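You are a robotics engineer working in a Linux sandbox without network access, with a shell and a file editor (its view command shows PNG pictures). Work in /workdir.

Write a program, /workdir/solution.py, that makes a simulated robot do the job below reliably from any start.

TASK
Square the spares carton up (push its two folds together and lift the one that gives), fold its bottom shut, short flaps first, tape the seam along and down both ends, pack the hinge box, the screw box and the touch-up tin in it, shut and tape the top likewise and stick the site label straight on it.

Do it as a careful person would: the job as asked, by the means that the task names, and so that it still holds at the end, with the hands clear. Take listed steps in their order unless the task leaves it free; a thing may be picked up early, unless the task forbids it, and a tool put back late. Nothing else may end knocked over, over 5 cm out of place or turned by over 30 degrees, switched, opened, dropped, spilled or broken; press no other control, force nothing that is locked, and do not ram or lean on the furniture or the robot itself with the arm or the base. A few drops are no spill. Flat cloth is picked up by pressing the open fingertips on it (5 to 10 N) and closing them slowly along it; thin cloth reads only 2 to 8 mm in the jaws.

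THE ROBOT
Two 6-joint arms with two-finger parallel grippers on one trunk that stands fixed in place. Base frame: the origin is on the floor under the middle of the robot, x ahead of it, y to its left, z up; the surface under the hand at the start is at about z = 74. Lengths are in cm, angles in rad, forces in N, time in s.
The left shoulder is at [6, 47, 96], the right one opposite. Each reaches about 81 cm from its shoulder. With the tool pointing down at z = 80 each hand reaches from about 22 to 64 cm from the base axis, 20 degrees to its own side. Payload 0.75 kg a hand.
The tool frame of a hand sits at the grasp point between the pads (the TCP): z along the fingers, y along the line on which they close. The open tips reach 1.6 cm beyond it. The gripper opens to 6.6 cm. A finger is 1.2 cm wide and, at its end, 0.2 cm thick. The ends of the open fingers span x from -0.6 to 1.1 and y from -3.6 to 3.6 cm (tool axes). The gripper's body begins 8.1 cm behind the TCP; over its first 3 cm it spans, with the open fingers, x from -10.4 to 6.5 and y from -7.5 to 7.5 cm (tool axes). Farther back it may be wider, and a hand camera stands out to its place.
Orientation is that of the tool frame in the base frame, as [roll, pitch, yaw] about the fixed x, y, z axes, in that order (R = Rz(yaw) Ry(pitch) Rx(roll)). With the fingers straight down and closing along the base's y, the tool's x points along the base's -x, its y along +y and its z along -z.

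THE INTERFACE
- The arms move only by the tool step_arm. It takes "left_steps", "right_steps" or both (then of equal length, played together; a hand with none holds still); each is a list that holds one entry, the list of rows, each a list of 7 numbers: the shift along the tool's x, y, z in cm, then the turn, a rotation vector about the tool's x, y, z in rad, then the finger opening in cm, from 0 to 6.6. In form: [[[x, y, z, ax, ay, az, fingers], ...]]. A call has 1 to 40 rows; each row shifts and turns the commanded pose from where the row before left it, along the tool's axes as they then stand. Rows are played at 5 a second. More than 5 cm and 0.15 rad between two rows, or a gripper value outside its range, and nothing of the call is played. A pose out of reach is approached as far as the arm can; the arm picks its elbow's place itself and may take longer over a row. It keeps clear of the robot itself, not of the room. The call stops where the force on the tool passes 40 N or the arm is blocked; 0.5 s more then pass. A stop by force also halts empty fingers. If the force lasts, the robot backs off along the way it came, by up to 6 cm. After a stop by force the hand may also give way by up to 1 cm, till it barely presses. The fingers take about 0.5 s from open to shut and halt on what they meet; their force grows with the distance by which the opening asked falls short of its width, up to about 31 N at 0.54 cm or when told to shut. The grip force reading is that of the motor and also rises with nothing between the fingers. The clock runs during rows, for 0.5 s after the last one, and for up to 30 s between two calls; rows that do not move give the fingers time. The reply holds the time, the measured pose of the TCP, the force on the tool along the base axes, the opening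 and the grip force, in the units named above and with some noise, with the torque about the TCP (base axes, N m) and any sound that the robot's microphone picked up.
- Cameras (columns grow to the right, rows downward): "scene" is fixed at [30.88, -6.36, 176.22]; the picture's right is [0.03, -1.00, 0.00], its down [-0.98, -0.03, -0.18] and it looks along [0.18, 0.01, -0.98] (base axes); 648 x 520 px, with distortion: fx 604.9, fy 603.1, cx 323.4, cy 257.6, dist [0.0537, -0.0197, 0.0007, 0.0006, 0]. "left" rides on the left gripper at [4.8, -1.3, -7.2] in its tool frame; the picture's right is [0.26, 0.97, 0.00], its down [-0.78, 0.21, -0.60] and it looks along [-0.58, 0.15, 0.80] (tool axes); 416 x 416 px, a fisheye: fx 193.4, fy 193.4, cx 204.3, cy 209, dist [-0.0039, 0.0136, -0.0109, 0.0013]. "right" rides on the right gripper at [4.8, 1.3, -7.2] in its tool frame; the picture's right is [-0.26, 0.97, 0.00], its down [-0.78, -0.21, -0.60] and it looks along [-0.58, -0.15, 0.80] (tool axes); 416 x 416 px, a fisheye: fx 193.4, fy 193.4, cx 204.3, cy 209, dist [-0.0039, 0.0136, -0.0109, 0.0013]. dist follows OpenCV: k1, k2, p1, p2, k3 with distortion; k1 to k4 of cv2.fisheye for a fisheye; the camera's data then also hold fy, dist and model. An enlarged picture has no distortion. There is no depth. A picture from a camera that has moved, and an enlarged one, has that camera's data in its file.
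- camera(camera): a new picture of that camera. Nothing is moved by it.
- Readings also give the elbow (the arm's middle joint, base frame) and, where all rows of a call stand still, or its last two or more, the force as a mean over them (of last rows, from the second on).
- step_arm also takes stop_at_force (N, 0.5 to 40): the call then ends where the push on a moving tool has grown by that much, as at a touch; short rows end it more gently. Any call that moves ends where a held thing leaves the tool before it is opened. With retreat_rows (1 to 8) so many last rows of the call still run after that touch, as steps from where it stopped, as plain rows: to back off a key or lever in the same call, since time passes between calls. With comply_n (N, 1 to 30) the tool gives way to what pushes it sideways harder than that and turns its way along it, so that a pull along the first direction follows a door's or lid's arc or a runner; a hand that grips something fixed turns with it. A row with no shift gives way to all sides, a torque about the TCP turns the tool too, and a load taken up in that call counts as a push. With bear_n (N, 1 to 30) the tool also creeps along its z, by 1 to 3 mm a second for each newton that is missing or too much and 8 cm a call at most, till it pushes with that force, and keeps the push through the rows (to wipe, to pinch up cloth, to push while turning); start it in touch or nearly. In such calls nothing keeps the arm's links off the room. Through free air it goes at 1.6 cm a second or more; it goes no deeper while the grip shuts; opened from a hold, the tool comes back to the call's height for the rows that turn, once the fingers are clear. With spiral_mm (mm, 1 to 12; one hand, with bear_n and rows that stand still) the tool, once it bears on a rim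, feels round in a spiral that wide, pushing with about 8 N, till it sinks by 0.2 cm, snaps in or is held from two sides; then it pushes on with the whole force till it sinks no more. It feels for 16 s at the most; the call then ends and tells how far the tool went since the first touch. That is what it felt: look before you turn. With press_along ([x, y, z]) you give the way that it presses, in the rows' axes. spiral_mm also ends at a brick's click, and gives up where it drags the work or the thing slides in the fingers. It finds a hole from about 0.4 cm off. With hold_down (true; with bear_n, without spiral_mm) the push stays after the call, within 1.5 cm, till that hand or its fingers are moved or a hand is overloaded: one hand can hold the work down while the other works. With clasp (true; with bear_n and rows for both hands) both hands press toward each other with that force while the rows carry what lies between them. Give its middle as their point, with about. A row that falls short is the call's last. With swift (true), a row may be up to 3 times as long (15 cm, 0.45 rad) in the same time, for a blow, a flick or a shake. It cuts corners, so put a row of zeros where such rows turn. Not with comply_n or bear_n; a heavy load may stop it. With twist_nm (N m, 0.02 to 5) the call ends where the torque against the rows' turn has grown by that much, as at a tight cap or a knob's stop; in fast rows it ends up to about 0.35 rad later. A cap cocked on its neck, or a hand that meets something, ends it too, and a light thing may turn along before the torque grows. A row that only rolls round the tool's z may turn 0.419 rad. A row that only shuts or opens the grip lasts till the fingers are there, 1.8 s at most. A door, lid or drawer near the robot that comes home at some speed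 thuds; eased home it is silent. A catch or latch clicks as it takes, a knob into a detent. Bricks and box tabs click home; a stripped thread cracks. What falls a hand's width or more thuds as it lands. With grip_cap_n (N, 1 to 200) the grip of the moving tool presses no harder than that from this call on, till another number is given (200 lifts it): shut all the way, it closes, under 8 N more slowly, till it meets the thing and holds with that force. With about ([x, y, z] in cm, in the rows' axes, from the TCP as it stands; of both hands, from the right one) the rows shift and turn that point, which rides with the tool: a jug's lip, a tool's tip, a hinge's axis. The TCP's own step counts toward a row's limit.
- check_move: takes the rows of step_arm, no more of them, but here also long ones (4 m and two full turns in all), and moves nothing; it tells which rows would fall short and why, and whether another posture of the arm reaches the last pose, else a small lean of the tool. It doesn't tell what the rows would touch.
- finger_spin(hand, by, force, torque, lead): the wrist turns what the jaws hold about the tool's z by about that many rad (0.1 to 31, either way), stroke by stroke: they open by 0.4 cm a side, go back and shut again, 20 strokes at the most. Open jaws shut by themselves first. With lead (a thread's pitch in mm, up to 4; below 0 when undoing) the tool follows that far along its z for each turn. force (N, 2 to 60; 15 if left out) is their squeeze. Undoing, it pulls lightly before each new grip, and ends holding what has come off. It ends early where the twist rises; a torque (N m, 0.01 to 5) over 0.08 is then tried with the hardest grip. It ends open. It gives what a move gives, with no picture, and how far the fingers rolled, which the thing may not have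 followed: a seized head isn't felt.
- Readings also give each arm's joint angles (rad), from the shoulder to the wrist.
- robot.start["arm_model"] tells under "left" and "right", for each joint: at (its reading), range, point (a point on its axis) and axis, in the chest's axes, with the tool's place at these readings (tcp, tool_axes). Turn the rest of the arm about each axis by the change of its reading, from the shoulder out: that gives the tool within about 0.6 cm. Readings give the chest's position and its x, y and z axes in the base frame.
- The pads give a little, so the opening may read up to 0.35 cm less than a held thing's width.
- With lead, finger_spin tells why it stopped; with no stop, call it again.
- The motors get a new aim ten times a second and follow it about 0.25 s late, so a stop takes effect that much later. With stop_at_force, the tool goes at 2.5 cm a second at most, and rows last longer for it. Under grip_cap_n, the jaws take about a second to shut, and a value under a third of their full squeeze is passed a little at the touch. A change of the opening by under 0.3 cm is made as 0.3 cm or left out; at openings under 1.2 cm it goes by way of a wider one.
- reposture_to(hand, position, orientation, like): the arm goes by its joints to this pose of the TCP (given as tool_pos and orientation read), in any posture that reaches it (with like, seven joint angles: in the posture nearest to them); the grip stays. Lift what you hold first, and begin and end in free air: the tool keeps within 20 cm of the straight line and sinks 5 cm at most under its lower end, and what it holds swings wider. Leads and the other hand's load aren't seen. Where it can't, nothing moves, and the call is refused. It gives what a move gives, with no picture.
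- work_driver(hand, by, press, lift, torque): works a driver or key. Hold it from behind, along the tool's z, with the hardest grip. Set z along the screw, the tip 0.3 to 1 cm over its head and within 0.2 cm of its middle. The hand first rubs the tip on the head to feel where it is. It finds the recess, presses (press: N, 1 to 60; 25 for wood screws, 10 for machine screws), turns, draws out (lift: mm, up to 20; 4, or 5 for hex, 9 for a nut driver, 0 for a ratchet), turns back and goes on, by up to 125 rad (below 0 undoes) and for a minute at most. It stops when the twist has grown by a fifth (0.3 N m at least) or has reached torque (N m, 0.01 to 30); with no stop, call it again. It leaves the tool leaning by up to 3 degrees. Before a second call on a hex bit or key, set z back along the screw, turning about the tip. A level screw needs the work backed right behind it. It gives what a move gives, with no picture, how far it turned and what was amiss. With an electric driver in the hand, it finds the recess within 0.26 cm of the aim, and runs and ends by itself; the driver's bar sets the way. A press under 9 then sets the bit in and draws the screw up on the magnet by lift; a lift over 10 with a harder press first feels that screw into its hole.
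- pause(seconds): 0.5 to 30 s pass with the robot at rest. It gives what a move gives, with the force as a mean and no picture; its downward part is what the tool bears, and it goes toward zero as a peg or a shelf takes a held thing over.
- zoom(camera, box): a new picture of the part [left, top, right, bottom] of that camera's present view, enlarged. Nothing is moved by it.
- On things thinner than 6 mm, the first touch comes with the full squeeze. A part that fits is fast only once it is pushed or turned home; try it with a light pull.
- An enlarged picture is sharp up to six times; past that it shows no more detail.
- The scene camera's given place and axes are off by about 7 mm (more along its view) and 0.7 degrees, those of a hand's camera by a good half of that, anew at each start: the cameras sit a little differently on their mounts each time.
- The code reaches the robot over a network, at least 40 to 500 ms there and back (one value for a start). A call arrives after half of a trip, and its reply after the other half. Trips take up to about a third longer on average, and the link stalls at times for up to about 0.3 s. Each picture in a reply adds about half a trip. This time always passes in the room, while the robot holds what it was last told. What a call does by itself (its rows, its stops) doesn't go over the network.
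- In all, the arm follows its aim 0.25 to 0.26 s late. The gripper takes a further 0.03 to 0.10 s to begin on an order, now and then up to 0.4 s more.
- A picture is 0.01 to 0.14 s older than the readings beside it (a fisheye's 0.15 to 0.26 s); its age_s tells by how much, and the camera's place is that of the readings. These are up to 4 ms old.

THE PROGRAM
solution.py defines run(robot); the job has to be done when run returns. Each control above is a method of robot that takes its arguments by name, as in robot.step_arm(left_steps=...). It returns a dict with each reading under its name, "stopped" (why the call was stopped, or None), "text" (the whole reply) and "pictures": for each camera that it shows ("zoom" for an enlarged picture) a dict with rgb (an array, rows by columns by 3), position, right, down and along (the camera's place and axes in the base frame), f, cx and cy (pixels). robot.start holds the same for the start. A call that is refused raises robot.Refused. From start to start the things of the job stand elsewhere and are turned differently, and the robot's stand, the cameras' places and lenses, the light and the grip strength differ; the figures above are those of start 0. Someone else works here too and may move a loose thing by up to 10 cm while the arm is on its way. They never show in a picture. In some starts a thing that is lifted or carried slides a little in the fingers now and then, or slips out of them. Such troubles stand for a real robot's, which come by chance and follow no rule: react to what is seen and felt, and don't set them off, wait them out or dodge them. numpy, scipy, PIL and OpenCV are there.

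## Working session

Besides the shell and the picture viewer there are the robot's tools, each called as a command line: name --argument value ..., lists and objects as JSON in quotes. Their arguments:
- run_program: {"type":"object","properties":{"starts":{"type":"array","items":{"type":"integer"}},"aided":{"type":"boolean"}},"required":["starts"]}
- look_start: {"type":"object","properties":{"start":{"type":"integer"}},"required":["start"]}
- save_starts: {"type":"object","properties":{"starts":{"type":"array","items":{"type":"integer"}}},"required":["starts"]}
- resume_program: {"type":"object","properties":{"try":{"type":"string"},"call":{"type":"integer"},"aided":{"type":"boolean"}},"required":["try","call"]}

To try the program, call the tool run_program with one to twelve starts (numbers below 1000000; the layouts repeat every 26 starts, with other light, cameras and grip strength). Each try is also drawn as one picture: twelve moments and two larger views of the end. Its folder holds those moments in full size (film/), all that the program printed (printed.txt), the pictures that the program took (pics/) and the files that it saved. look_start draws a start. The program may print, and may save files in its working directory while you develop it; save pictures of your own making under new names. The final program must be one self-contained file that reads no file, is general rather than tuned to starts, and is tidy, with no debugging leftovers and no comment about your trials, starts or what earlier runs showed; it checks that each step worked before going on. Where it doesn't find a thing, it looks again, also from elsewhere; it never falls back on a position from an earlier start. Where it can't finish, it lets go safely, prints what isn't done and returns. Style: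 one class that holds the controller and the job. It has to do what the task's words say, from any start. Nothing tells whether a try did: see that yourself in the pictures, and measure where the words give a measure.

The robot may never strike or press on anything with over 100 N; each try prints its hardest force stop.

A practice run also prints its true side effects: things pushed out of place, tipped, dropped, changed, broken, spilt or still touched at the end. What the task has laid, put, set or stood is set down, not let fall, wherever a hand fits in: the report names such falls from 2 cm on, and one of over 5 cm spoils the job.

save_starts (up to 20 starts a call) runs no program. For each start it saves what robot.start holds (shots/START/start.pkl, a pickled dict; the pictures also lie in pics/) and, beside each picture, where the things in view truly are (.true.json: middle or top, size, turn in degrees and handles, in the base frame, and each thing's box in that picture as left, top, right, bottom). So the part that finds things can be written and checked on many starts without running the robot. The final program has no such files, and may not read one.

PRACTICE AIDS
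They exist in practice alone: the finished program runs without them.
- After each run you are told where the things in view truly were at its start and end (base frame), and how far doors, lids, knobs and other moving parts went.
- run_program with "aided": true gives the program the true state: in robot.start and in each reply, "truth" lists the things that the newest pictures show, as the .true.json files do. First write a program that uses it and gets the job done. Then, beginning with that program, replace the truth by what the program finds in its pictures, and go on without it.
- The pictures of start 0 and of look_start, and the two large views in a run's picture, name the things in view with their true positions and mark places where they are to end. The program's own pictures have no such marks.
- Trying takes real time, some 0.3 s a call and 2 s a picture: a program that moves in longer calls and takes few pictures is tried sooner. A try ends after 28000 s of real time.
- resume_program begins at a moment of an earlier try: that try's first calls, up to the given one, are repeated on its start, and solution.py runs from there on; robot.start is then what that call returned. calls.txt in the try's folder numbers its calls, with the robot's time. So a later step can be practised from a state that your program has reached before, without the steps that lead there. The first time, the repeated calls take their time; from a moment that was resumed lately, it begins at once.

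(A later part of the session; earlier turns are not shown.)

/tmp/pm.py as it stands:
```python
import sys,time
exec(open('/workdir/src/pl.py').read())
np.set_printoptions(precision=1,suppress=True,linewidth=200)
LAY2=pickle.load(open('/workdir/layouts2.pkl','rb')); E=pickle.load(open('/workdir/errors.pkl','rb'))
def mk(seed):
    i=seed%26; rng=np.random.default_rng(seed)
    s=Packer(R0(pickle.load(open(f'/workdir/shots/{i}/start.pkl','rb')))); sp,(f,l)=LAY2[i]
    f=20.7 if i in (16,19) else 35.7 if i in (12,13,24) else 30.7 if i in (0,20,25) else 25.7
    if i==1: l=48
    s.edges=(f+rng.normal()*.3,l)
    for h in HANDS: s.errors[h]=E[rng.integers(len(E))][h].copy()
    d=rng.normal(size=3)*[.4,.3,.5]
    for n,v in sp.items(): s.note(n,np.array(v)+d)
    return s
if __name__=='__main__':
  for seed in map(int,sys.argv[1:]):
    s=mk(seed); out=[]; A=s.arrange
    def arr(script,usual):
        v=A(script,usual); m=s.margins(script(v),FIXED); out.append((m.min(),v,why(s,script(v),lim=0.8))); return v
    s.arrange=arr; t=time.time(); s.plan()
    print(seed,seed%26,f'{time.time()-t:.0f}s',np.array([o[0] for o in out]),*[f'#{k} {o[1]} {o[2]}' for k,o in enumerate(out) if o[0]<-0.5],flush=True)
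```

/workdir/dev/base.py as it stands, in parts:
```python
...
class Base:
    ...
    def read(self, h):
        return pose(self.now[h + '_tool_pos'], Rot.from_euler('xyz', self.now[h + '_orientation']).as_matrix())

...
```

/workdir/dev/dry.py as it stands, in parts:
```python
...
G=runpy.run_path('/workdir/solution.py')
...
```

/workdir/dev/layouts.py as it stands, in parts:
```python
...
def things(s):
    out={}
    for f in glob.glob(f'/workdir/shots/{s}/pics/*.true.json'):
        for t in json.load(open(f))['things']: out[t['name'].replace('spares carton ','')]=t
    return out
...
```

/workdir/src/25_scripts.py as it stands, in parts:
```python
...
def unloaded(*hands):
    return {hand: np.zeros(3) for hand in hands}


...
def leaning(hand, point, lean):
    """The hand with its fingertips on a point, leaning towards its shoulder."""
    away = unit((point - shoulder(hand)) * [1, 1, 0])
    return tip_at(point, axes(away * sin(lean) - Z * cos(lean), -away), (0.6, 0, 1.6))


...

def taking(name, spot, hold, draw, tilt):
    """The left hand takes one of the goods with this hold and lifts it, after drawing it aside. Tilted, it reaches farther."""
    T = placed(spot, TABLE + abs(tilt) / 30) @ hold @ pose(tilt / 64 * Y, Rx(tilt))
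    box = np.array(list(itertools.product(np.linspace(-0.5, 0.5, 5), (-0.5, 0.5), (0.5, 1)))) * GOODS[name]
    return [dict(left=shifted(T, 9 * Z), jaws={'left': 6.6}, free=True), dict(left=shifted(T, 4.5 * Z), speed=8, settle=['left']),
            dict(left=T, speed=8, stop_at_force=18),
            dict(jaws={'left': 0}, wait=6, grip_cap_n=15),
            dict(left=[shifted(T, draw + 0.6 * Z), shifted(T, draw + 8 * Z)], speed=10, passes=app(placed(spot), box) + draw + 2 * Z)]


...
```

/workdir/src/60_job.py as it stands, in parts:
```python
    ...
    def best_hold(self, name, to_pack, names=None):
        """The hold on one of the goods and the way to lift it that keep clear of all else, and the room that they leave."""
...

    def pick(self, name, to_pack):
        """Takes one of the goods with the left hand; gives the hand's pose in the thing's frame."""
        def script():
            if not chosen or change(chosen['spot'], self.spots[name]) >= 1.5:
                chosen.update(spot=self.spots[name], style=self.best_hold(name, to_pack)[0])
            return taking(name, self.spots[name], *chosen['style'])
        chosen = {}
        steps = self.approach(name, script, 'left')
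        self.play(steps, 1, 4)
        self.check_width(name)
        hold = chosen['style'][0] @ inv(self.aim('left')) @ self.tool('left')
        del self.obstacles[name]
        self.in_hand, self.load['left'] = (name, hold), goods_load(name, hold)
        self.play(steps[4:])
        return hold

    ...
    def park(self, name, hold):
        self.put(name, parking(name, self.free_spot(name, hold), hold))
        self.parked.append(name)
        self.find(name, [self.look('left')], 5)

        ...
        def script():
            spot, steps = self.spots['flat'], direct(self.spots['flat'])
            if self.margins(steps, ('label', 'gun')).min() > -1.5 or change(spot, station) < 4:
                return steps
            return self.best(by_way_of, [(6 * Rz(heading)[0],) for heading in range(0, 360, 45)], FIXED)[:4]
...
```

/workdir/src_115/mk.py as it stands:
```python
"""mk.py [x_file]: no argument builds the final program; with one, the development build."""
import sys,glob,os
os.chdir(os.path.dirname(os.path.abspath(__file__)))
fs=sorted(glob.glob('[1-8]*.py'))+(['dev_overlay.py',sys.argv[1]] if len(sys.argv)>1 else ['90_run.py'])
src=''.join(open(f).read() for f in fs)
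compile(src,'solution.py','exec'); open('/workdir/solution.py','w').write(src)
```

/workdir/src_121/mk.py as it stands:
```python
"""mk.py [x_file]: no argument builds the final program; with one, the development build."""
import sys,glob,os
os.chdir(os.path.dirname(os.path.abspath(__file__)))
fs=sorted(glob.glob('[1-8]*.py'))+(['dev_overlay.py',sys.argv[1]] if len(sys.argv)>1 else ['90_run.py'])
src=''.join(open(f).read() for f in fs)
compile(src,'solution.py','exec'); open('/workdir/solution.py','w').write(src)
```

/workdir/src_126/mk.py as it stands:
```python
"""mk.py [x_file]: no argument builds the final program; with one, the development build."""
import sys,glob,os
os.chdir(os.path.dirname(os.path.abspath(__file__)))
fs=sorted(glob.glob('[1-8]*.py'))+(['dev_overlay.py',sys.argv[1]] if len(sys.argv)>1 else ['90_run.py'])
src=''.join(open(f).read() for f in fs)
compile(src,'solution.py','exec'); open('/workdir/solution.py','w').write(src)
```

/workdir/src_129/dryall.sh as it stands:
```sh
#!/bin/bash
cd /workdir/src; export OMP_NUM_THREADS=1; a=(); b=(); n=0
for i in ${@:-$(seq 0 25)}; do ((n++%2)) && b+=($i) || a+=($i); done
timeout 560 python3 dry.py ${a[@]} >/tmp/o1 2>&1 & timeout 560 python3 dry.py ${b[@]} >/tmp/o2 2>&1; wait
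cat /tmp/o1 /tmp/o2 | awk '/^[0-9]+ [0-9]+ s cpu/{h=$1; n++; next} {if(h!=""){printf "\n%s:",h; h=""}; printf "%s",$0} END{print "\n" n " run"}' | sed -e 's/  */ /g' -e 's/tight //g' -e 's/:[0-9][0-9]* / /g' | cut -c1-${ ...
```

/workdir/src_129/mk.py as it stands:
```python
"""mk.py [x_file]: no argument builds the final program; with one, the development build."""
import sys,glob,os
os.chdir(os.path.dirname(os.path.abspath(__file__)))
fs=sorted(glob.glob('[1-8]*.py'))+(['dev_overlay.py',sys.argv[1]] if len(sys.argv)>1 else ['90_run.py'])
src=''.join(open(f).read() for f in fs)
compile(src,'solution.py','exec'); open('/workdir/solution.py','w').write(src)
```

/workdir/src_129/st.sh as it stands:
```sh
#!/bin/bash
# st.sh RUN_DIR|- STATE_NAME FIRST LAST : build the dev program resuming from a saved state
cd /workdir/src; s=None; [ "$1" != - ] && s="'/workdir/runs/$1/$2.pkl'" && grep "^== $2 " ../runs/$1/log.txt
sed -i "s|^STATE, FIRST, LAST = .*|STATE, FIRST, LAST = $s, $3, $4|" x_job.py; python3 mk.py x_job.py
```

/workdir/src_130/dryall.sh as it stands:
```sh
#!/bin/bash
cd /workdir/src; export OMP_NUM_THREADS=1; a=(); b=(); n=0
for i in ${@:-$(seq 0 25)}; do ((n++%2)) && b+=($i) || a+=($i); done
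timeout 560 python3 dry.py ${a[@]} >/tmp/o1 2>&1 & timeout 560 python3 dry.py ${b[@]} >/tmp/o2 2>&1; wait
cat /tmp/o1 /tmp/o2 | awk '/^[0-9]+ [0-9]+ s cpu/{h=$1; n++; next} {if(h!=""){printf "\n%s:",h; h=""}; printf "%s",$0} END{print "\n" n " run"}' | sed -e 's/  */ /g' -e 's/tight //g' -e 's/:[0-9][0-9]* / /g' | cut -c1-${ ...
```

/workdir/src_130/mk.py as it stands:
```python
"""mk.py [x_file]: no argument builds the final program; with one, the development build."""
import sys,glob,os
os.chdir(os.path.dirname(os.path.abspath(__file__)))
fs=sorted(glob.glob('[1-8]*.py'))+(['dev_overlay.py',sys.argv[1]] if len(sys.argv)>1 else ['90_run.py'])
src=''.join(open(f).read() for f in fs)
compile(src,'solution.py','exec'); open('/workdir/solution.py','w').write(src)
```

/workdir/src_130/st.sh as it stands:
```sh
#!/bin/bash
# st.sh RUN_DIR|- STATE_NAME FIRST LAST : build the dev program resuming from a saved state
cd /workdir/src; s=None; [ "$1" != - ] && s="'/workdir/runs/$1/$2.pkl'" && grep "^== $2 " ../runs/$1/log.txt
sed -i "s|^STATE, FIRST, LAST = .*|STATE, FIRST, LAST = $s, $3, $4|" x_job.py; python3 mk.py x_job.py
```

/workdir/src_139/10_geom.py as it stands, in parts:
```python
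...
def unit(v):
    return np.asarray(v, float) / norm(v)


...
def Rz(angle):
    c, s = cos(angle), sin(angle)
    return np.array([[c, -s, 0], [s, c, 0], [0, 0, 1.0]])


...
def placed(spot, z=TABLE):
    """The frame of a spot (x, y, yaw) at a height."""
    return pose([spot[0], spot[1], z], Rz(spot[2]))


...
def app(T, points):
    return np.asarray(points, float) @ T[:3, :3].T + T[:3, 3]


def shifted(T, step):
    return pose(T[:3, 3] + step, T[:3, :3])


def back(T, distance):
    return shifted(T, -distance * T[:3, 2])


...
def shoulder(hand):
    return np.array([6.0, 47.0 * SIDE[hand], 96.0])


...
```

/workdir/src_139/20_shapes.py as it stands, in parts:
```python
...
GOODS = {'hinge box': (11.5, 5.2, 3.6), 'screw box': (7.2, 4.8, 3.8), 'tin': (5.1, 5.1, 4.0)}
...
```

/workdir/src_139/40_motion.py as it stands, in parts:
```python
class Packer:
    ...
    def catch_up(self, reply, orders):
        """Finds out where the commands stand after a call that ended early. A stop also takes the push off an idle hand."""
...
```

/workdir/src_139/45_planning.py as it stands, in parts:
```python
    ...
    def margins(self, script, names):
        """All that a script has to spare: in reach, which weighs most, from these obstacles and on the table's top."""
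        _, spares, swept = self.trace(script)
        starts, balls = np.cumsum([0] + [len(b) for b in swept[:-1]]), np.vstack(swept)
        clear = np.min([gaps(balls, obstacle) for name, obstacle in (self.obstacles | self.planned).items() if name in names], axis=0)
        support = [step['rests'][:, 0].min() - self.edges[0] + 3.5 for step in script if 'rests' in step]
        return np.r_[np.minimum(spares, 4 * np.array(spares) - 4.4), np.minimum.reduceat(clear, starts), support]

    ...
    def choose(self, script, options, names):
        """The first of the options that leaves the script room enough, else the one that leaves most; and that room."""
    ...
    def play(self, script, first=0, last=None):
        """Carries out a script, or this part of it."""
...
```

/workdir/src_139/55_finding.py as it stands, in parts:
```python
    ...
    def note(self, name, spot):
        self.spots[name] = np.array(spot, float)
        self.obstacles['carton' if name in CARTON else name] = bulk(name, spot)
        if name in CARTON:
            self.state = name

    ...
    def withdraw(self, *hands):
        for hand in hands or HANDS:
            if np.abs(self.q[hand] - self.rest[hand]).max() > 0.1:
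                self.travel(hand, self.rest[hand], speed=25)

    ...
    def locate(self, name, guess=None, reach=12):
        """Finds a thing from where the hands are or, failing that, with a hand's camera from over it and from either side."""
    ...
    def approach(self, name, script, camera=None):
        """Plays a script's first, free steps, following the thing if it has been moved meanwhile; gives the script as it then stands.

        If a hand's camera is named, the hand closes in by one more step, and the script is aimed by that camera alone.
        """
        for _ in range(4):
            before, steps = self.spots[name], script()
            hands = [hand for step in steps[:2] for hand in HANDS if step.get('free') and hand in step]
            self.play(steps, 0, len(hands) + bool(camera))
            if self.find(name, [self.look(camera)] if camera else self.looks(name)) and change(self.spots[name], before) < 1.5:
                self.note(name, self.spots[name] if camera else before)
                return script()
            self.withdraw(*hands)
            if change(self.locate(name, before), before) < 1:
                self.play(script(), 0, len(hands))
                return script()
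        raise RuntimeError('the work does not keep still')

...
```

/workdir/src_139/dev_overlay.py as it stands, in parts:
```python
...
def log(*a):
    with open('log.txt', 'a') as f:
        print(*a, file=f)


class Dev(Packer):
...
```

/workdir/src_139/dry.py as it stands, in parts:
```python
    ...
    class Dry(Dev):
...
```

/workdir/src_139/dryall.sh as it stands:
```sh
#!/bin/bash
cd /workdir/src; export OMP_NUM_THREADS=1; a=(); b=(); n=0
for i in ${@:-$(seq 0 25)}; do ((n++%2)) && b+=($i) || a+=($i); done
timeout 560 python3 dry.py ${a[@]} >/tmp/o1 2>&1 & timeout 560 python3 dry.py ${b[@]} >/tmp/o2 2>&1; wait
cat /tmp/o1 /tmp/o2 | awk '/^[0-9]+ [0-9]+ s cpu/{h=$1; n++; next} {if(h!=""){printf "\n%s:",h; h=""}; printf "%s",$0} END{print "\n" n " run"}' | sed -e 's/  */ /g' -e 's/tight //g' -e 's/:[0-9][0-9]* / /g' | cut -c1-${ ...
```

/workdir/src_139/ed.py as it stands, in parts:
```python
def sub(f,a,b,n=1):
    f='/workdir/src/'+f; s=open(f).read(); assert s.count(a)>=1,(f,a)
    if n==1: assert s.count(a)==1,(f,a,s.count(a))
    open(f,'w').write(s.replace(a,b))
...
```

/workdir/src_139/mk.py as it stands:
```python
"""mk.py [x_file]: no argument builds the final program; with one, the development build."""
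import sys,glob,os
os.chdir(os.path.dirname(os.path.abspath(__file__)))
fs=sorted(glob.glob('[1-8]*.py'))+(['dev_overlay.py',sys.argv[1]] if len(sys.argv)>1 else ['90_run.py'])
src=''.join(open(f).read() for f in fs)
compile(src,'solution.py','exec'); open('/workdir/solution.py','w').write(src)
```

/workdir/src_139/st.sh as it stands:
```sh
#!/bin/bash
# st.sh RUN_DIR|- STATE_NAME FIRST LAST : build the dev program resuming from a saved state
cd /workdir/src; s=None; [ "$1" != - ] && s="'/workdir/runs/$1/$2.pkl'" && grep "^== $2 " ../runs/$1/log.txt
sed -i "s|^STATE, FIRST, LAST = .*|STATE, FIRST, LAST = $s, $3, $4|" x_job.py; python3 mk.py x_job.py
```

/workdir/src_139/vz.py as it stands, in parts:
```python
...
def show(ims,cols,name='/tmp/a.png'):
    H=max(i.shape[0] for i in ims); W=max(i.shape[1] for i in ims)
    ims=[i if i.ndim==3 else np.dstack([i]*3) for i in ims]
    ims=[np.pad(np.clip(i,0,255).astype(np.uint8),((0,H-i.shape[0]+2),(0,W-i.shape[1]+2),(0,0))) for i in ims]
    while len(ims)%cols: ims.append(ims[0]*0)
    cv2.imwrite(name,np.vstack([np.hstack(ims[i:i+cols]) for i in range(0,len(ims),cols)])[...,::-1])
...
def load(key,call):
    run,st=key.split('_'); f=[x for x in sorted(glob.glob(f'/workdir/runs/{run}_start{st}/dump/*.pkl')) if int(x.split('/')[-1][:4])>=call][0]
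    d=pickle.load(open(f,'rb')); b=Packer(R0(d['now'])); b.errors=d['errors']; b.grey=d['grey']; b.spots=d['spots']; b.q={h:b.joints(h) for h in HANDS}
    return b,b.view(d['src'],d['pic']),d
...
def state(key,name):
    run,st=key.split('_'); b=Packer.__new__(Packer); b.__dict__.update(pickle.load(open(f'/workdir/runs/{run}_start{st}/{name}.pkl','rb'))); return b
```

```bash
cd /workdir/src; ./st.sh - - 0 99; cat > dry_extra.py <<'EOF'
_pick=Dry.pick
def pick(s,name,to_pack):
    st,room=s.best_hold(name,to_pack)
    m=s.margins(G['taking'](name,s.spots[name],*st),['label']).min(); r=s.margins(G['taking'](name,s.spots[name],*st),['mast']).min()
    if room<0.8: G['log'](f'  tight {name[:3]} {int(to_pack)} room {room:.1f} label {m:.1f} reach {r:.1f}')
    return _pick(s,name,to_pack)
Dry.pick=pick
Dry.why=lambda s,*a,**k: ''
EOF
time ./dryall.sh; rm dry_extra.py; grep -n "find hinge\|TROUBLE\|tight\|^==" ../runs/141_start509840/log.txt | head -20; ls ../runs/139_start509840/pics | tr '\n' ' '
```

```text
26 run
31:  find hinge box  share [0.8] [47.8  8.7 71.2] true [47.2  8.5 71. ]
35:== 1 call 50 t 105
38:== 2 call 50 t 105
43:  find hinge box  share [0.27 1.  ] [50.9 12.8 70.8] true [50.7 13.2 70. ]
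45:  find hinge box  share [0.2  0.75] [52.3 14.7 70.3] true [51.8 14.4 70. ]
48:  find hinge box  share [0.7 0.7] [52.3 15.2 70.5] true [51.8 14.4 70. ]
58:  find hinge box  share [1.] [  57.    26.5 -180.2] true [  56.5   26.1 -180. ]
86:== 3 call 95 t 195
136:== 4 call 152 t 300
152:== 5 call 167 t 337
178:== 6 call 193 t 387
224:== 6t call 242 t 484
320:== 7 call 293 t 590
000_left.json 000_left.png 000_right.json 000_right.png 000_scene.json 000_scene.png 004_scene.json 004_scene.png 007_left.json 007_left.png 009_left.json 009_left.png 012_left.json 012_left.png 014_left.json 014_left.png 017_left.json 017_left.png 019_left.json 019_left.png 022_left.json 022_left.png 024_left.json 024_left.png 028_left.json 028_left.png 031_left.json 031_left.png 033_left.json 033_left.png 037_right.json 037_right.png 039_right.json 039_right.png 042_right.json 042_right.png 044_right.json 044_right.png 047_right.json 047_right.png 050_right.json 050_right.png 052_right.json 052_right.png 055_right.json 055_right.png 057_right.json 057_right.png 060_right.json 060_right.png 062_right.json 062_right.png 063_scene.json 063_scene.png 067_left.json 067_left.png 069_left.json 069_left.png 070_scene.json 070_scene.png 073_left.json 073_left.png 084_right.json 084_right.png 085_scene.json 085_scene.png 088_left.json 088_left.png 100_left.json 100_left.png 104_left.json 104_left.png 115_left.json 115_left.png 119_left.json 119_left.png 129_right.json 129_right.png 130_scene.json 130_scene.png 133_left.json 133_left.png 143_right.json 143_right.png 144_scene.json 144_scene.png 147_left.json 147_left.png 157_right.json 157_right.png 158_scene.json 158_scene.png 161_left.json 161_left.png 
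real	3m18.876s
user	6m19.144s
sys	0m3.924s
```

```bash
cd /workdir; python3 pm.py 3 1 139_509840:63,69,70,73 ; sed -n 50,72p runs/139_start509840/calls.txt | tr '\n' ';'; cat > /tmp/t2.py <<'EOF'
exec(open('/workdir/src/vz.py').read())
b=state('141_509840','2')
print(b.spots, b.edges)
b.note('hinge box',[53.4,12.6,69])
for tp in (False,True):
    st,room=b.best_hold('hinge box',tp); print(room, st[1:], st[0][:3,3])
EOF
python3 /tmp/t2.py
```

```text
50 105.4 s camera;51 119.3 s step_arm;52 120.5 s step_arm;53 120.5 s camera;54 124.7 s step_arm;55 124.7 s camera;56 124.8 s camera;57 129.2 s step_arm;58 130.3 s step_arm;59 130.4 s camera;60 131.2 s step_arm;61 132.9 s step_arm;62 133.7 s step_arm;63 134.9 s step_arm;64 136.2 s step_arm;65 140.0 s step_arm;66 141.4 s step_arm;67 142.5 s step_arm;68 142.6 s camera;69 142.7 s camera;70 147.1 s step_arm;71 148.2 s step_arm;72 148.3 s camera;{'flat': array([ 40.16, -18.47,  27.57]), 'label': array([60.83,  9.99,  1.33]), 'leaflet': array([ 74.21, -35.18,  16.  ]), 'gun': array([ 43.81, -60.22,   6.61]), 'hinge box': array([47.76,  8.76, 71.18]), 'screw box': array([ 38.68,   4.85, 268.21]), 'tin': array([33.67, 17.27,  0.02])} (np.float64(26.0), np.float64(40.25))
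-1.3202805855019235 (array([-2.5 , -0.06, -0.  ]), 16) [-2.27  0.    2.4 ]
-2.361163405933394 (array([-2.5 , -0.06, -0.  ]), -16) [-2.27  0.    2.4 ]
```

View /tmp/a.png

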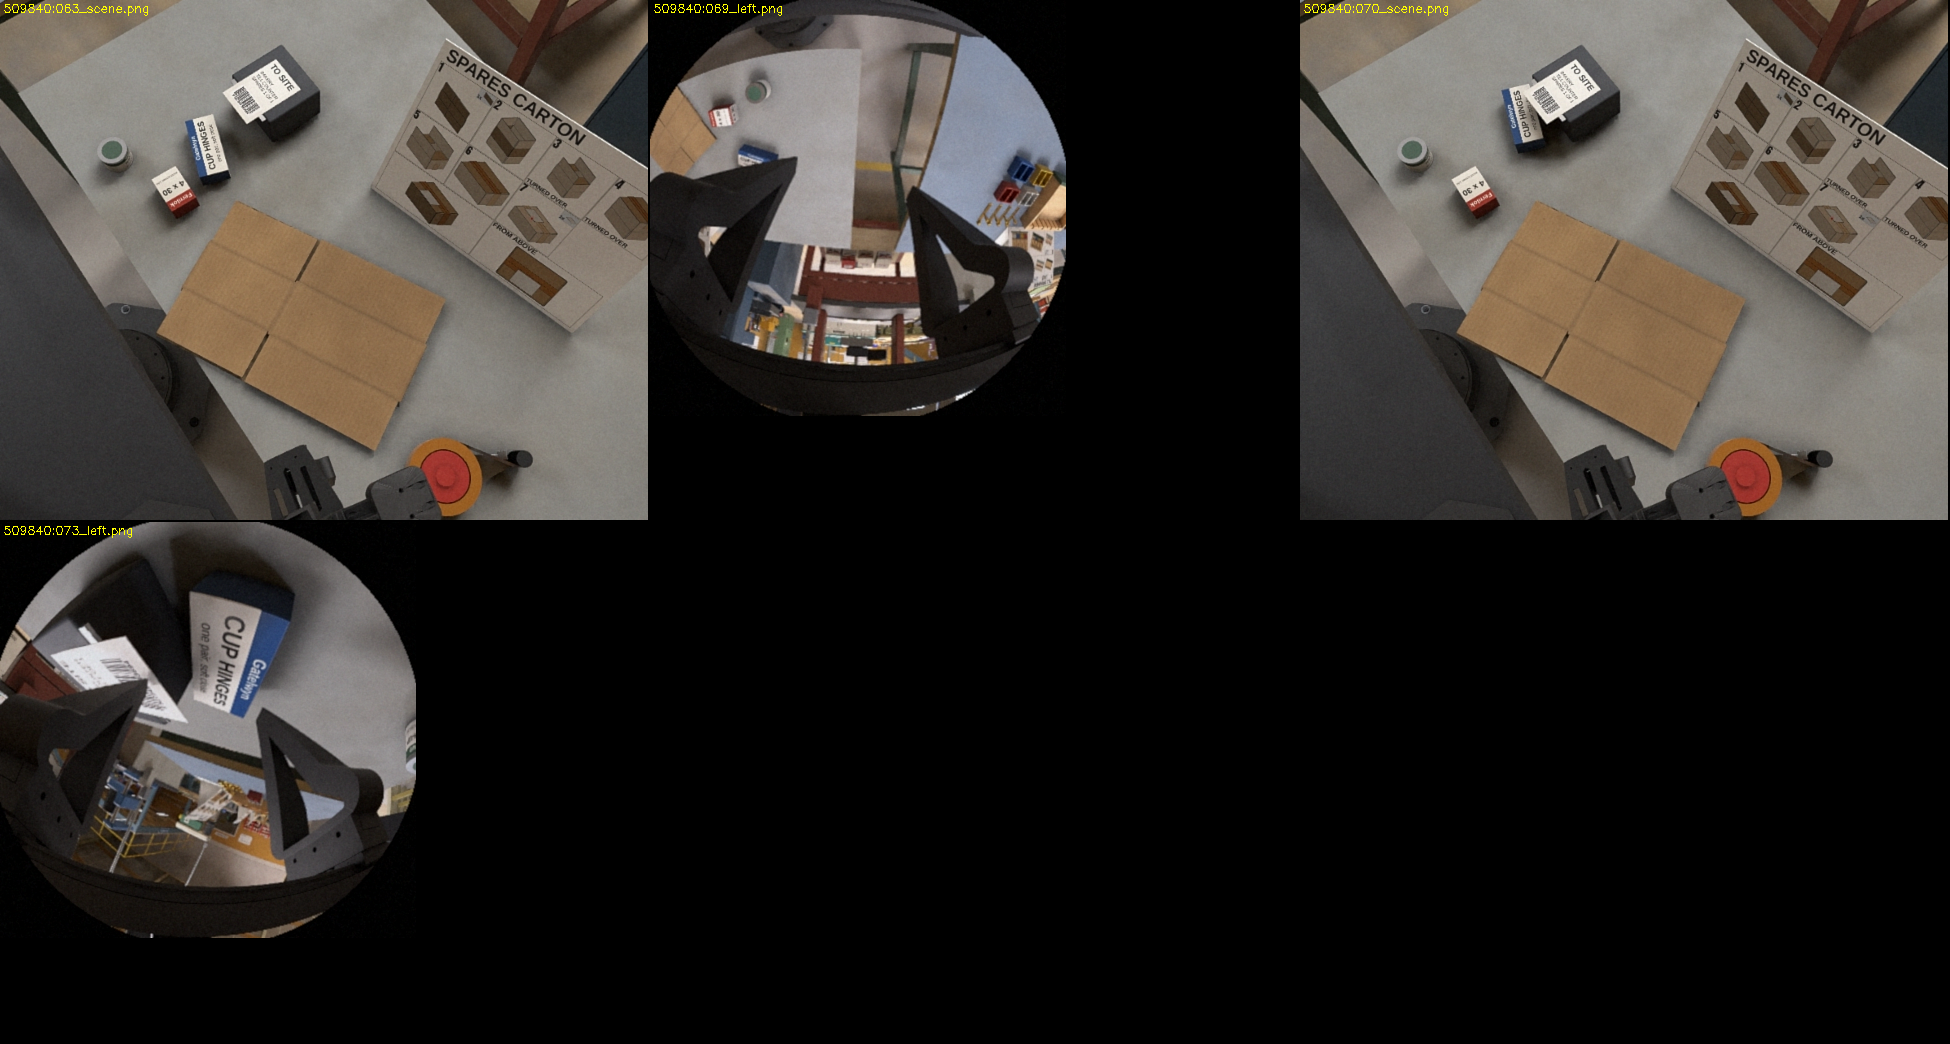

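```bash
cd /workdir/src; cat > /tmp/e2.py <<'EOF'
from ed import *
sub('25_scripts.py', '''def taking(name, spot, hold, draw, tilt):''', '''def goods_points(name, spot):
    return app(placed(spot), np.array(list(itertools.product(np.linspace(-0.5, 0.5, 5), (-0.5, 0.5), (0.5, 1)))) * GOODS[name])


def fishing(name, spot, step, along, lean):
    """The left hand presses on one of the goods and draws it by this step out of a place that is too tight for the jaws."""
    def hand(share):
        return leaning('left', app(placed(spot), [along, 0, GOODS[name][2]]) + share * step, lean)
    points = goods_points(name, spot)
    return [dict(left=back(hand(0), 6), jaws={'left': 0}, free=True), dict(left=[hand(0)] * 2, push={'left': [0 * Z, -7 * Z]}, speed=6),
            dict(left=hand(0.5), speed=5, passes=points + step / 2),
            dict(left=hand(1), speed=5, passes=points + step, sway=1.5, rests=points + step - 4 * X),
            dict(left=[hand(1), shifted(hand(1), 6 * Z)], push=unloaded('left'), speed=8)]


def taking(name, spot, hold, draw, tilt):''')
sub('25_scripts.py', '''    box = np.array(list(itertools.product(np.linspace(-0.5, 0.5, 5), (-0.5, 0.5), (0.5, 1)))) * GOODS[name]
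''', '')
sub('25_scripts.py', "passes=app(placed(spot), box) + draw + 2 * Z)", "passes=goods_points(name, spot) + draw + 2 * Z)")
sub('60_job.py', '''    def pick(self, name, to_pack):''', '''    def free_hold(self, name, to_pack):
        """The best hold on one of the goods; where there is no room for any, the thing is first drawn out into the open."""
        for _ in range(3):
            spot, (style, room) = self.spots[name], self.best_hold(name, to_pack)
            if room > 0:
                return style
            home = 6 * unit((shoulder('left') - placed(spot)[:3, 3]) * [1, 1, 0])
            steps = [step for turn in (0, 35, -35, 70, -70, 110, -110) for step in [Rz(turn) @ home] if spot[1] + step[1] < self.edges[1] - 5]
            options = itertools.product(steps, np.array((0, 0.4, -0.4)) * (GOODS[name][0] - 5), (25, 45))
            option = self.choose(functools.partial(fishing, name, spot), options, self.obstacles.keys() - {'table', name})[0]
            self.play(fishing(name, spot, *option))
            self.withdraw('left')
            self.locate(name, spot + option[0])
        return self.best_hold(name, to_pack)[0]

    def pick(self, name, to_pack):''')
sub('60_job.py', "chosen.update(spot=self.spots[name], style=self.best_hold(name, to_pack)[0])", "chosen.update(style=self.free_hold(name, to_pack), spot=self.spots[name])")
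sub('55_finding.py', "before, steps = self.spots[name], script()", "steps, before = script(), self.spots[name]")
EOF
PYTHONPATH=. python3 /tmp/e2.py
cat > x_peek.py <<'EOF'

def run(robot):
    import traceback
    b = Dev(robot, '/workdir/runs/141_start509840/2.pkl')
    b.now = robot.start; b.catch_up({'text': 'now the measured one'}, {})
    b.locate('hinge box')
    b.park('hinge box', b.pick('hinge box', False))
    for name, key in (('screw box', 'screw box'), ('tin', 'touch-up tin')):
        for step, lean in (((5, 0, 0), 25), ((0, 5, 0), 45), ((-5, 0, 0), 45), ((0, -5, 0), 25)):
            spot = b.locate(name)
            b.play(fishing(name, spot, np.array(step, float), 0, lean)); b.withdraw('left')
            b.locate(name, spot + step); log('  @@', name, step, lean, b.spots[name] - spot, b.things[key].get('tilt'))


STATE, FIRST, LAST = None, 5, 6
PEEK = True
EOF
python3 mk.py x_peek.py
```

```text
(no output)
```

resume_program --try "139_start509840" --call 56 --aided true

```text
start 509840: the program crashed; ended at 179 s after 35 calls; force stops 0; side effects: none; picture: runs/144_start509840/film.png
truly, at the start (base frame, cm): spares carton middle [39.3, -18.7, 74.2], turned -63.0 degrees; hinge box middle [47.2, 8.5, 75.8], turned 71.0 degrees; spares carton inside top [35.3, -20.7, 82.8], turned -63.0 degrees; screw box middle [38.0, 4.7, 75.9], turned 178.0 degrees; touch-up tin middle [33.2, 17.1, 76.0], turned 60.0 degrees; site label middle [60.2, 9.5, 81.5], turned -90.0 degrees; spares carton left bottom flap middle [29.7, -19.7, 74.9], turned to 0.0 degrees (shut 90.0, open 0.0); spares carton left wall middle [37.7, -15.6, 74.9], turned to 2.0 degrees (shut 90.0, open 0.0); spares carton front bottom flap middle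 [30.9, -23.0, 74.2], turned to 0.0 degrees (shut 90.0, open 0.0); spares carton left top flap middle [45.7, -11.5, 74.9], turned to 0.0 degrees (shut 90.0, open 0.0); spares carton front top flap middle [47.6, -14.5, 74.2], turned to 0.0 degrees (shut 90.0, open 0.0); label feeder middle [62.8, 9.5, 77.7], turned -90.0 degrees; spares carton back bottom flap middle [38.6, -38.1, 75.2], turned to 0.0 degrees (shut 90.0, open 0.0); spares carton back wall middle [47.0, -33.9, 75.2], turned to 178.0 degrees (shut 90.0, open 0.0); spares carton back top flap middle [55.3, -29.6, 75.2], turned to 0.0 degrees (shut 90.0, open 0.0)
truly, at the end (base frame, cm): spares carton middle [39.3, -18.7, 74.2], turned -63.0 degrees; hinge box middle [55.7, 24.8, 75.8], turned 178.0 degrees; spares carton inside top [35.3, -20.7, 82.8], turned -63.0 degrees; screw box middle [42.4, 4.0, 75.9], turned 180.0 degrees; touch-up tin middle [33.2, 17.1, 76.0], turned 60.0 degrees; site label middle [60.2, 9.5, 81.5], turned -90.0 degrees; red tape gun middle [42.5, -60.5, 76.9], turned 6.0 degrees; spares carton back bottom flap middle [38.6, -38.1, 75.2], turned to 0.0 degrees (shut 90.0, open 0.0); spares carton back wall middle [47.0, -33.9, 75.2], turned to 178.0 degrees (shut 90.0, open 0.0)
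truly, parts that move: spares carton left bottom flap turns from 90 (shut) to 0 (open) degrees: 0 at the start, 0 to 0 on the way, 0 at the end; spares carton left wall turns from 90 (shut) to 0 (open) degrees: 2 at the start, 2 to 2 on the way, 2 at the end; spares carton front bottom flap turns from 90 (shut) to 0 (open) degrees: 0 at the start, 0 to 0 on the way, 0 at the end; spares carton left top flap turns from 90 (shut) to 0 (open) degrees: 0 at the start, 0 to 0 on the way, 0 at the end; spares carton front top flap turns from 90 (shut) to 0 (open) degrees: 0 at the start, 0 to 0 on the way, 0 at the end; spares carton back bottom flap turns from 90 (shut) to 0 (open) degrees: 0 at the start, 0 to 0 on the way, 0 at the end; spares carton back wall turns from 90 (shut) to 0 (open) degrees: 178 at the start, 178 to 178 on the way, 178 at the end; spares carton back top flap turns from 90 (shut) to 0 (open) degrees: 0 at the start, 0 to 0 on the way, 0 at the end
Traceback (most recent call last):
  File "solution.py", line 2580, in run
    b.play(fishing(name, spot, np.array(step, float), 0, lean)); b.withdraw('left')
    ~~~~~~^^^^^^^^^^^^^^^^^^^^^^^^^^^^^^^^^^^^^^^^^^^^^^^^^^^^^
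  File "solution.py", line 2401, in play
    super().play(script, first, last)
    ~~~~~~~~~~~~^^^^^^^^^^^^^^^^^^^^^
  File "solution.py", line 1432, in play
    raise RuntimeError('the work is out of reach')
RuntimeError: the work is out of reach
```

```bash
cd /workdir; cut -c1-160 runs/144_start509840/log.txt | head -30; grep "@@" runs/144_start509840/log.txt
```

```text
  find hinge box  share [0.   0.75] [53.4 12.5 70. ] true [52.9 12.1 69. ]
  tight free_hold:1835 c2hinge box=-1.8 c3hinge box=-0.9
[53] free_hold:1835 L p[50.5 12.1 84.7] e[0.1 0.4 0. ] F[-4.  4.  0.] w0.0
[54] free_hold:1835 L p[52.5  9.9 79.5] e[ 0.1 -0.1  0.2] F[-4.  4. 10.] w0.0
[55] free_hold:1835 L p[49.8 12.  79.5] e[-0.2  0.1  0.2] F[ 7. -4.  1.] w0.0
[56] free_hold:1835 L p[47.5 13.6 79.5] e[-0.1 -0.1  0.2] F[ 6. -5.  3.] w0.0
[57] free_hold:1835 L p[47.5 13.6 85.6] e[-0.1 -0.1  0.3] F[ 4. -2. -2.] w0.0
[58] free_hold:1836 L p[ 31.2  42.2 110.9] e[-0.4  0.7 -0.5] F[ 3. -0.  2.] w0.0
  find hinge box  share [1.] [49.4 15.1 51.4] true [48.9 14.9 50. ]
[61] pick:1847 L p[48.2 12.9 85.5] e[ 0.3 -0.5  0.1] F[-6.  5.  0.] w6.57
[62] pick:1847 L p[47.7 13.3 80.7] e[-0.2 -0.  -0.2] F[-0. -1.  3.] w6.57
  find hinge box  share [1.] [49.3 15.3 51.1] true [48.9 14.9 50. ]
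[64] pick:1848 L p[48.2 13.7 81.3] e[0.3 0.1 0.4] F[ 7. -7. -2.] w6.57
[65] pick:1848 L p[47.7 13.8 76.1] e[-0.2  0.3 -0.3] F[-0. -0.  3.] w6.57
[66] pick:1848 L p[47.7 13.8 75.9] e[-0.2  0.3 -0.5] F[-2.  2.  3.] w5.1
[67] pick:1853 L p[47.9 13.5 84.3] e[ 0.  -0.1 -0.1] F[ 2. -2. -5.] w5.1
[68] put:1862 L p[49.  25.5 83.8] e[-0.2  0.  -0.1] F[ 7. -4. -4.] w5.1
[69] put:1862 L p[57.1 25.5 77.8] e[ 0.1  0.  -0.1] F[-8.  3. -1.] w5.1
[70] put:1862 L p[58.3 25.3 75.9] e[ 0.1 -0.2 -0.1] F[-9.  2.  1.] w5.1
[71] put:1871 L p[58.5 25.4 76. ] e[ 0.3 -0.  -0.1] F[-6.  2.  2.] w6.29
[72] put:1871 L p[49.4 25.2 84.3] e[ 0.2 -0.2  0.3] F[ 1. -0. -3.] w6.29
  find hinge box  share [1.] [ 56.7  25.3 178.7] true [ 55.7  24.8 178. ]
  find screw box  share [0.7 0.7] [ 38.6   4.8 268.4] true [ 38.    4.7 -92. ]
  tight  c2screw box=-1.9 c3screw box=-1.3
[76]  L p[37.1  7.  84.7] e[ 0.1  0.1 -0.3] F[ 3. -5. -3.] w1.2
[77]  L p[38.5  4.8 79.7] e[-0.1 -0.1  0.2] F[-2.  2. 10.] w0.03
[78]  L p[40.   4.4 79.6] e[-1.1 -0.6  0.1] F[-5.  4. 10.] w0.01
[79]  L p[42.4  4.1 79.6] e[-1.2 -0.9  0.1] F[-7.  2. 12.] w0.01
[80]  L p[43.7  5.  85.7] e[0.1 0.1 0.2] F[ 1. -0. -4.] w0.03
[81]  L p[ 31.5  41.7 111.3] e[-0.1  0.3 -0.1] F[ 4. -1.  2.] w0.03
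  @@ screw box (5, 0, 0) 25 [ 4.44 -0.64  2.44] 0
```

```bash
cd /workdir/src; cat > x_peek.py <<'EOF'

def run(robot):
    import traceback
    b = Dev(robot, '/workdir/runs/141_start509840/2.pkl')
    b.now = robot.start; b.catch_up({'text': 'now the measured one'}, {})
    b.locate('hinge box')
    for name, key in (('tin', 'touch-up tin'), ('screw box', 'screw box'), ):
        for step, lean in (((5, 0, 0), 25), ((0, 5, 0), 25), ((-5, 0, 0), 25), ((0, -5, 0), 25)):
            spot = b.locate(name)
            try: b.play(fishing(name, spot, np.array(step, float), 0, lean)); b.withdraw('left')
            except RuntimeError as e: log('  @@', e); continue
            b.locate(name, spot + step); log('  @@', name, step, lean, b.spots[name] - spot, b.things[key].get('tilt'))


STATE, FIRST, LAST = None, 5, 6
PEEK = True
EOF
python3 mk.py x_peek.py
```

```text
(no output)
```

resume_program --try "139_start509840" --call 56 --aided true

```text
start 509840: the program ran to its end; ended at 221 s after 74 calls; force stops 0; side effects: none; picture: runs/145_start509840/film.png
truly, at the start (base frame, cm): spares carton middle [39.3, -18.7, 74.2], turned -63.0 degrees; hinge box middle [47.2, 8.5, 75.8], turned 71.0 degrees; spares carton inside top [35.3, -20.7, 82.8], turned -63.0 degrees; screw box middle [38.0, 4.7, 75.9], turned 178.0 degrees; touch-up tin middle [33.2, 17.1, 76.0], turned 60.0 degrees; site label middle [60.2, 9.5, 81.5], turned -90.0 degrees; spares carton left bottom flap middle [29.7, -19.7, 74.9], turned to 0.0 degrees (shut 90.0, open 0.0); spares carton left wall middle [37.7, -15.6, 74.9], turned to 2.0 degrees (shut 90.0, open 0.0); spares carton front bottom flap middle [30.9, -23.0, 74.2], turned to 0.0 degrees (shut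 90.0, open 0.0); spares carton left top flap middle [45.7, -11.5, 74.9], turned to 0.0 degrees (shut 90.0, open 0.0); spares carton front top flap middle [47.6, -14.5, 74.2], turned to 0.0 degrees (shut 90.0, open 0.0); label feeder middle [62.8, 9.5, 77.7], turned -90.0 degrees; spares carton back bottom flap middle [38.6, -38.1, 75.2], turned to 0.0 degrees (shut 90.0, open 0.0); spares carton back wall middle [47.0, -33.9, 75.2], turned to 178.0 degrees (shut 90.0, open 0.0); spares carton back top flap middle [55.3, -29.6, 75.2], turned to 0.0 degrees (shut 90.0, open 0.0)
truly, at the end (base frame, cm): spares carton middle [39.3, -18.7, 74.2], turned -63.0 degrees; hinge box middle [52.9, 12.1, 75.8], turned 69.0 degrees; spares carton inside top [35.3, -20.7, 82.8], turned -63.0 degrees; screw box middle [39.1, 4.6, 75.9], turned 178.0 degrees; touch-up tin middle [38.6, 17.1, 76.0], turned 66.0 degrees; site label middle [60.2, 9.5, 81.5], turned -90.0 degrees; red tape gun middle [42.5, -60.5, 76.9], turned 6.0 degrees; spares carton back bottom flap middle [38.6, -38.1, 75.2], turned to 0.0 degrees (shut 90.0, open 0.0); spares carton back wall middle [47.0, -33.9, 75.2], turned to 178.0 degrees (shut 90.0, open 0.0)
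truly, parts that move: spares carton left bottom flap turns from 90 (shut) to 0 (open) degrees: 0 at the start, 0 to 0 on the way, 0 at the end; spares carton left wall turns from 90 (shut) to 0 (open) degrees: 2 at the start, 2 to 2 on the way, 2 at the end; spares carton front bottom flap turns from 90 (shut) to 0 (open) degrees: 0 at the start, 0 to 0 on the way, 0 at the end; spares carton left top flap turns from 90 (shut) to 0 (open) degrees: 0 at the start, 0 to 0 on the way, 0 at the end; spares carton front top flap turns from 90 (shut) to 0 (open) degrees: 0 at the start, 0 to 0 on the way, 0 at the end; spares carton back bottom flap turns from 90 (shut) to 0 (open) degrees: 0 at the start, 0 to 0 on the way, 0 at the end; spares carton back wall turns from 90 (shut) to 0 (open) degrees: 178 at the start, 178 to 178 on the way, 178 at the end; spares carton back top flap turns from 90 (shut) to 0 (open) degrees: 0 at the start, 0 to 0 on the way, 0 at the end
```

```bash
cd /workdir; grep "@@" runs/145_start509840/log.txt
```

```text
  @@ tin (5, 0, 0) 25 [ 4.77 -0.12 -0.  ] 0
  @@ tin (0, 5, 0) 25 [-0.19  4.79 -0.  ] 0
  @@ the work is out of reach
  @@ tin (0, -5, 0) 25 [ 0.86 -4.56 -0.  ] 0
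  @@ screw box (5, 0, 0) 25 [ 4.73 -0.55  1.34] 0
  @@ screw box (0, 5, 0) 25 [-0.13  4.58  2.03] 0
  @@ screw box (-5, 0, 0) 25 [-4.41  0.36 -2.02] 0
  @@ screw box (0, -5, 0) 25 [ 0.81 -4.33 -2.23] 0
```

```bash
cd /workdir/src; sed -i 's/(GOODS\[name\]\[0\] - 5), (25, 45))/(GOODS[name][0] - 5), (25, 45, 8))/' 60_job.py; cd /workdir; ls runs | grep 200302; ls runs/141_start200302/dump | tail -22 | tr '\n' ' '; ls runs/142_start200302/dump 2>/dev/null| tr '\n' ' '; grep -n "TROUBLE" runs/141_start200302/log.txt | head -3; sed -n '/== 6t/,$p' runs/141_start200302/log.txt | cut -c1-170 | head -40
```

```text
139_start200302
141_start200302
0191_scene.pkl 0196_right.pkl 0197_scene.pkl 0198_scene.pkl 0200_right.pkl 0202_right.pkl 0204_right.pkl 0205_scene.pkl 0210_right.pkl 0211_scene.pkl 0212_scene.pkl 0214_right.pkl 0216_right.pkl 0218_right.pkl 0219_scene.pkl 0224_right.pkl 0225_scene.pkl 0226_scene.pkl 0228_right.pkl 0230_right.pkl 0232_right.pkl 0233_scene.pkl 179:TROUBLE a move ended early: stopped in row 11 (right hand): the held thing left the tool; the commanded pose is now the measured one [('tape', 2107), ('travel', 1334), ('travel', 1336)]
192:TROUBLE the gun is not to be seen [('let_go', 2256), ('locate', 1643)]
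205:TROUBLE the gun is not to be seen [('let_go', 2256), ('locate', 1643)]
== 6t call 178 t 378
[179] tape:2105 L p[33.2 -7.8 94.7] e[-0.3 -0.1  0. ] F[-0. -0. 30.] w4.52
[180] take_gun:2024 R p[ 52.6 -48.3  85.8] e[-0.   0.2 -0.5] F[2. 1. 2.] w5.48
[181] take_gun:2024 R p[ 52.7 -48.6  82.6] e[ 0.1 -0.   0.3] F[1. 1. 2.] w5.48
  find gun  share [0.86] [ 57.  -47.   -2.4] true [ 57.  -46.8  -2. ]
[183] take_gun:2027 R p[ 52.8 -48.6  82.3] e[ 0.1 -0.   0. ] F[-6. -1.  0.] w5.48
[184] take_gun:2027 R p[ 52.6 -48.6  76.2] e[-0.1 -0.  -0.1] F[ 1. -0.  2.] w5.48
[185] take_gun:2027 R p[ 53.5 -48.6  76.2] e[ 0.  -0.  -0.1] F[-7. -0.  2.] w5.48
[186] take_gun:2027 R p[ 53.5 -48.4  76.3] e[ 0.1  0.2 -0. ] F[-6.  0.  3.] w2.23
[187] take_gun:2032 R p[ 46.7 -48.4  90.4] e[-0.1  0.2  0.2] F[ 7.  2. -8.] w2.17 roller [-42.2  20.    3.9] aim [-42.4  20.    3.8] s-11
  slip [0.39 0.6  0.93 0.93 0.93 0.27] roller [ 0.47  0.   -3.51] swing 10.5
  gun in hand (age 0): centre [0.5 0.3 0.9] handle [0.4 0.2 0.9] pivot 0.1
  style {'near': (0, 0), 'heel': 0, 'far': (160, 0)}
  NOTE 190 heard: thud | stopped in row 11 (right hand): the held thing left the tool; the commanded pose is now the measured one
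[190] tape:2107 R p[ 47.6 -49.2 114.1] e[0. 0. 0.] F[ 1. -0.  0.] w0.0 roller [-42.7  24.   32.4] aim [-42.7  24.   32.4] s-28
TROUBLE a move ended early: stopped in row 11 (right hand): the held thing left the tool; the commanded pose is now the measured one [('tape', 2107), ('travel', 1334), ('
       T bbf=90 fbf=90 lbf=90 rbf=90 ltf=-0 bw=92 lw=88 rw=88 | spares [33.5, -18.1, 87.6] y-32.0 t90 | inside [38.0, -10.7, 92.1] y-32.0 tNone
[192] let_go:2235 R p[ 47.5 -49.2 114.5] e[-0.1 -0.1  0.4] F[ 2.  0. -1.] w0.0
[193] let_go:2242 R p[ 47.6 -49.3 114.3] e[-0.1 -0.1  0.3] F[6. 4. 1.] w2.99
[194] let_go:2245 R p[ 47.2 -46.3 118.1] e[-0.   0.1  0. ] F[-6. -3. -2.] w2.99
[195] let_go:2252 R p[ 31.2 -41.9 111.3] e[-0.  -0.1  0. ] F[4. 2. 4.] w2.99
  find gun FAILED share [0.1  0.22] [ 57.  -47.   -2.4] true [ 41.9 -43.6  19. ]
[199] locate:1639 R p[ 53.  -47.1 109.1] e[-0.1 -0.1 -0. ] F[-8.  1. -4.] w2.99
  find gun FAILED share [0.1  0.23] [ 57.  -47.   -2.4] true [ 41.9 -43.6  19. ]
[201] locate:1639 R p[ 55.8 -59.2 110. ] e[ 0.1 -0.   0. ] F[-7.  1. -4.] w2.99
  find gun FAILED share [0.1  0.23] [ 57.  -47.   -2.4] true [ 41.9 -43.6  19. ]
[203] locate:1639 R p[ 55.6 -34.3 109.5] e[-0.   0.5 -0.5] F[2. 1. 3.] w2.99
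  find gun FAILED share [0.1  0.23] [ 57.  -47.   -2.4] true [ 41.9 -43.6  19. ]
TROUBLE the gun is not to be seen [('let_go', 2256), ('locate', 1643)]
       T bbf=90 fbf=90 lbf=90 rbf=90 ftf=1 ltf=-0 rtf=-0 bw=92 lw=88 rw=88 | spares [33.5, -18.1, 87.6] y-32.0 t90 | inside [38.0, -10.8, 92.1] y-32.0 tNone
[206] let_go:2235 R p[ 55.6 -34.8 109.5] e[-0.   0.  -0.5] F[-4. -2. -3.] w2.99
[207] let_go:2242 R p[ 55.7 -34.8 109.6] e[-0.  -0.1 -0.3] F[-4. -0. -3.] w4.0
[208] let_go:2245 R p[ 54.7 -35.1 116.1] e[-0.1 -0.1  0.3] F[-8. -2. -6.] w4.0
[209] let_go:2252 R p[ 31.3 -41.9 111.5] e[ 0.  -0.   0.2] F[4. 0. 4.] w4.0
  find gun FAILED share [0.07 0.28] [ 57.  -47.   -2.4] true [ 41.9 -43.6  19. ]
[213] locate:1639 R p[ 52.9 -47.2 109. ] e[-0.3 -0.2 -0.1] F[-9.  0. -4.] w4.0
  find gun FAILED share [0.   0.22] [ 57.  -47.   -2.4] true [ 41.9 -43.6  19. ]
[215] locate:1639 R p[ 55.8 -59.3 109.9] e[ 0.2 -0.1 -0. ] F[ 2. -1.  3.] w4.0
  find gun FAILED share [0.   0.22] [ 57.  -47.   -2.4] true [ 41.9 -43.6  19. ]
[217] locate:1639 R p[ 55.5 -34.  109.7] e[-0.2  0.7 -0.3] F[-2. -1. -2.] w4.0
```

```bash
cd /workdir; ls runs/139_start200302/pics/*.png | tail -32 | xargs -n1 basename | tr '\n' ' '; sed -n 225,250p runs/139_start200302/calls.txt | tr '\n' ';'; cat > /tmp/t3.py <<'EOF'
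exec(open('/workdir/src/vz.py').read())
ims=[load('141_200302',c)[1]['picture']['rgb'] for c in (205,196,200,204)]
fs=sorted(glob.glob('/workdir/runs/139_start200302/pics/*.png'))[-7:]
ims+=[cv2.imread(f)[...,::-1] for f in (fs[3],fs[1],fs[4],fs[5])]
ims=[i[-416:,-416:] for i in ims]
show(ims,4)
EOF
python3 /tmp/t3.py
```

```text
274_right.png 276_right.png 283_right.png 284_scene.png 285_scene.png 287_right.png 289_right.png 291_right.png 298_right.png 299_scene.png 300_scene.png 302_right.png 304_right.png 306_right.png 313_right.png 314_scene.png 315_scene.png 317_right.png 319_right.png 321_right.png 326_right.png 327_scene.png 329_scene.png 331_right.png 333_right.png 335_right.png 340_right.png 341_scene.png 342_scene.png 344_right.png 346_right.png 348_right.png 225 479.2 s step_arm;226 479.4 s camera;227 479.6 s camera;228 485.1 s step_arm;229 486.6 s reposture_to;230 492.2 s step_arm;231 493.1 s step_arm;232 494.4 s step_arm;233 495.9 s step_arm;234 500.2 s step_arm;235 501.7 s step_arm;236 508.8 s step_arm;237 509.0 s camera;238 509.2 s camera;239 509.9 s camera;240 512.3 s step_arm;241 512.5 s camera;242 514.7 s step_arm;243 514.9 s camera;244 517.8 s step_arm;245 517.9 s camera;246 519.5 s step_arm;247 521.8 s step_arm;248 523.3 s step_arm;249 524.6 s step_arm;250 526.1 s step_arm;
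```

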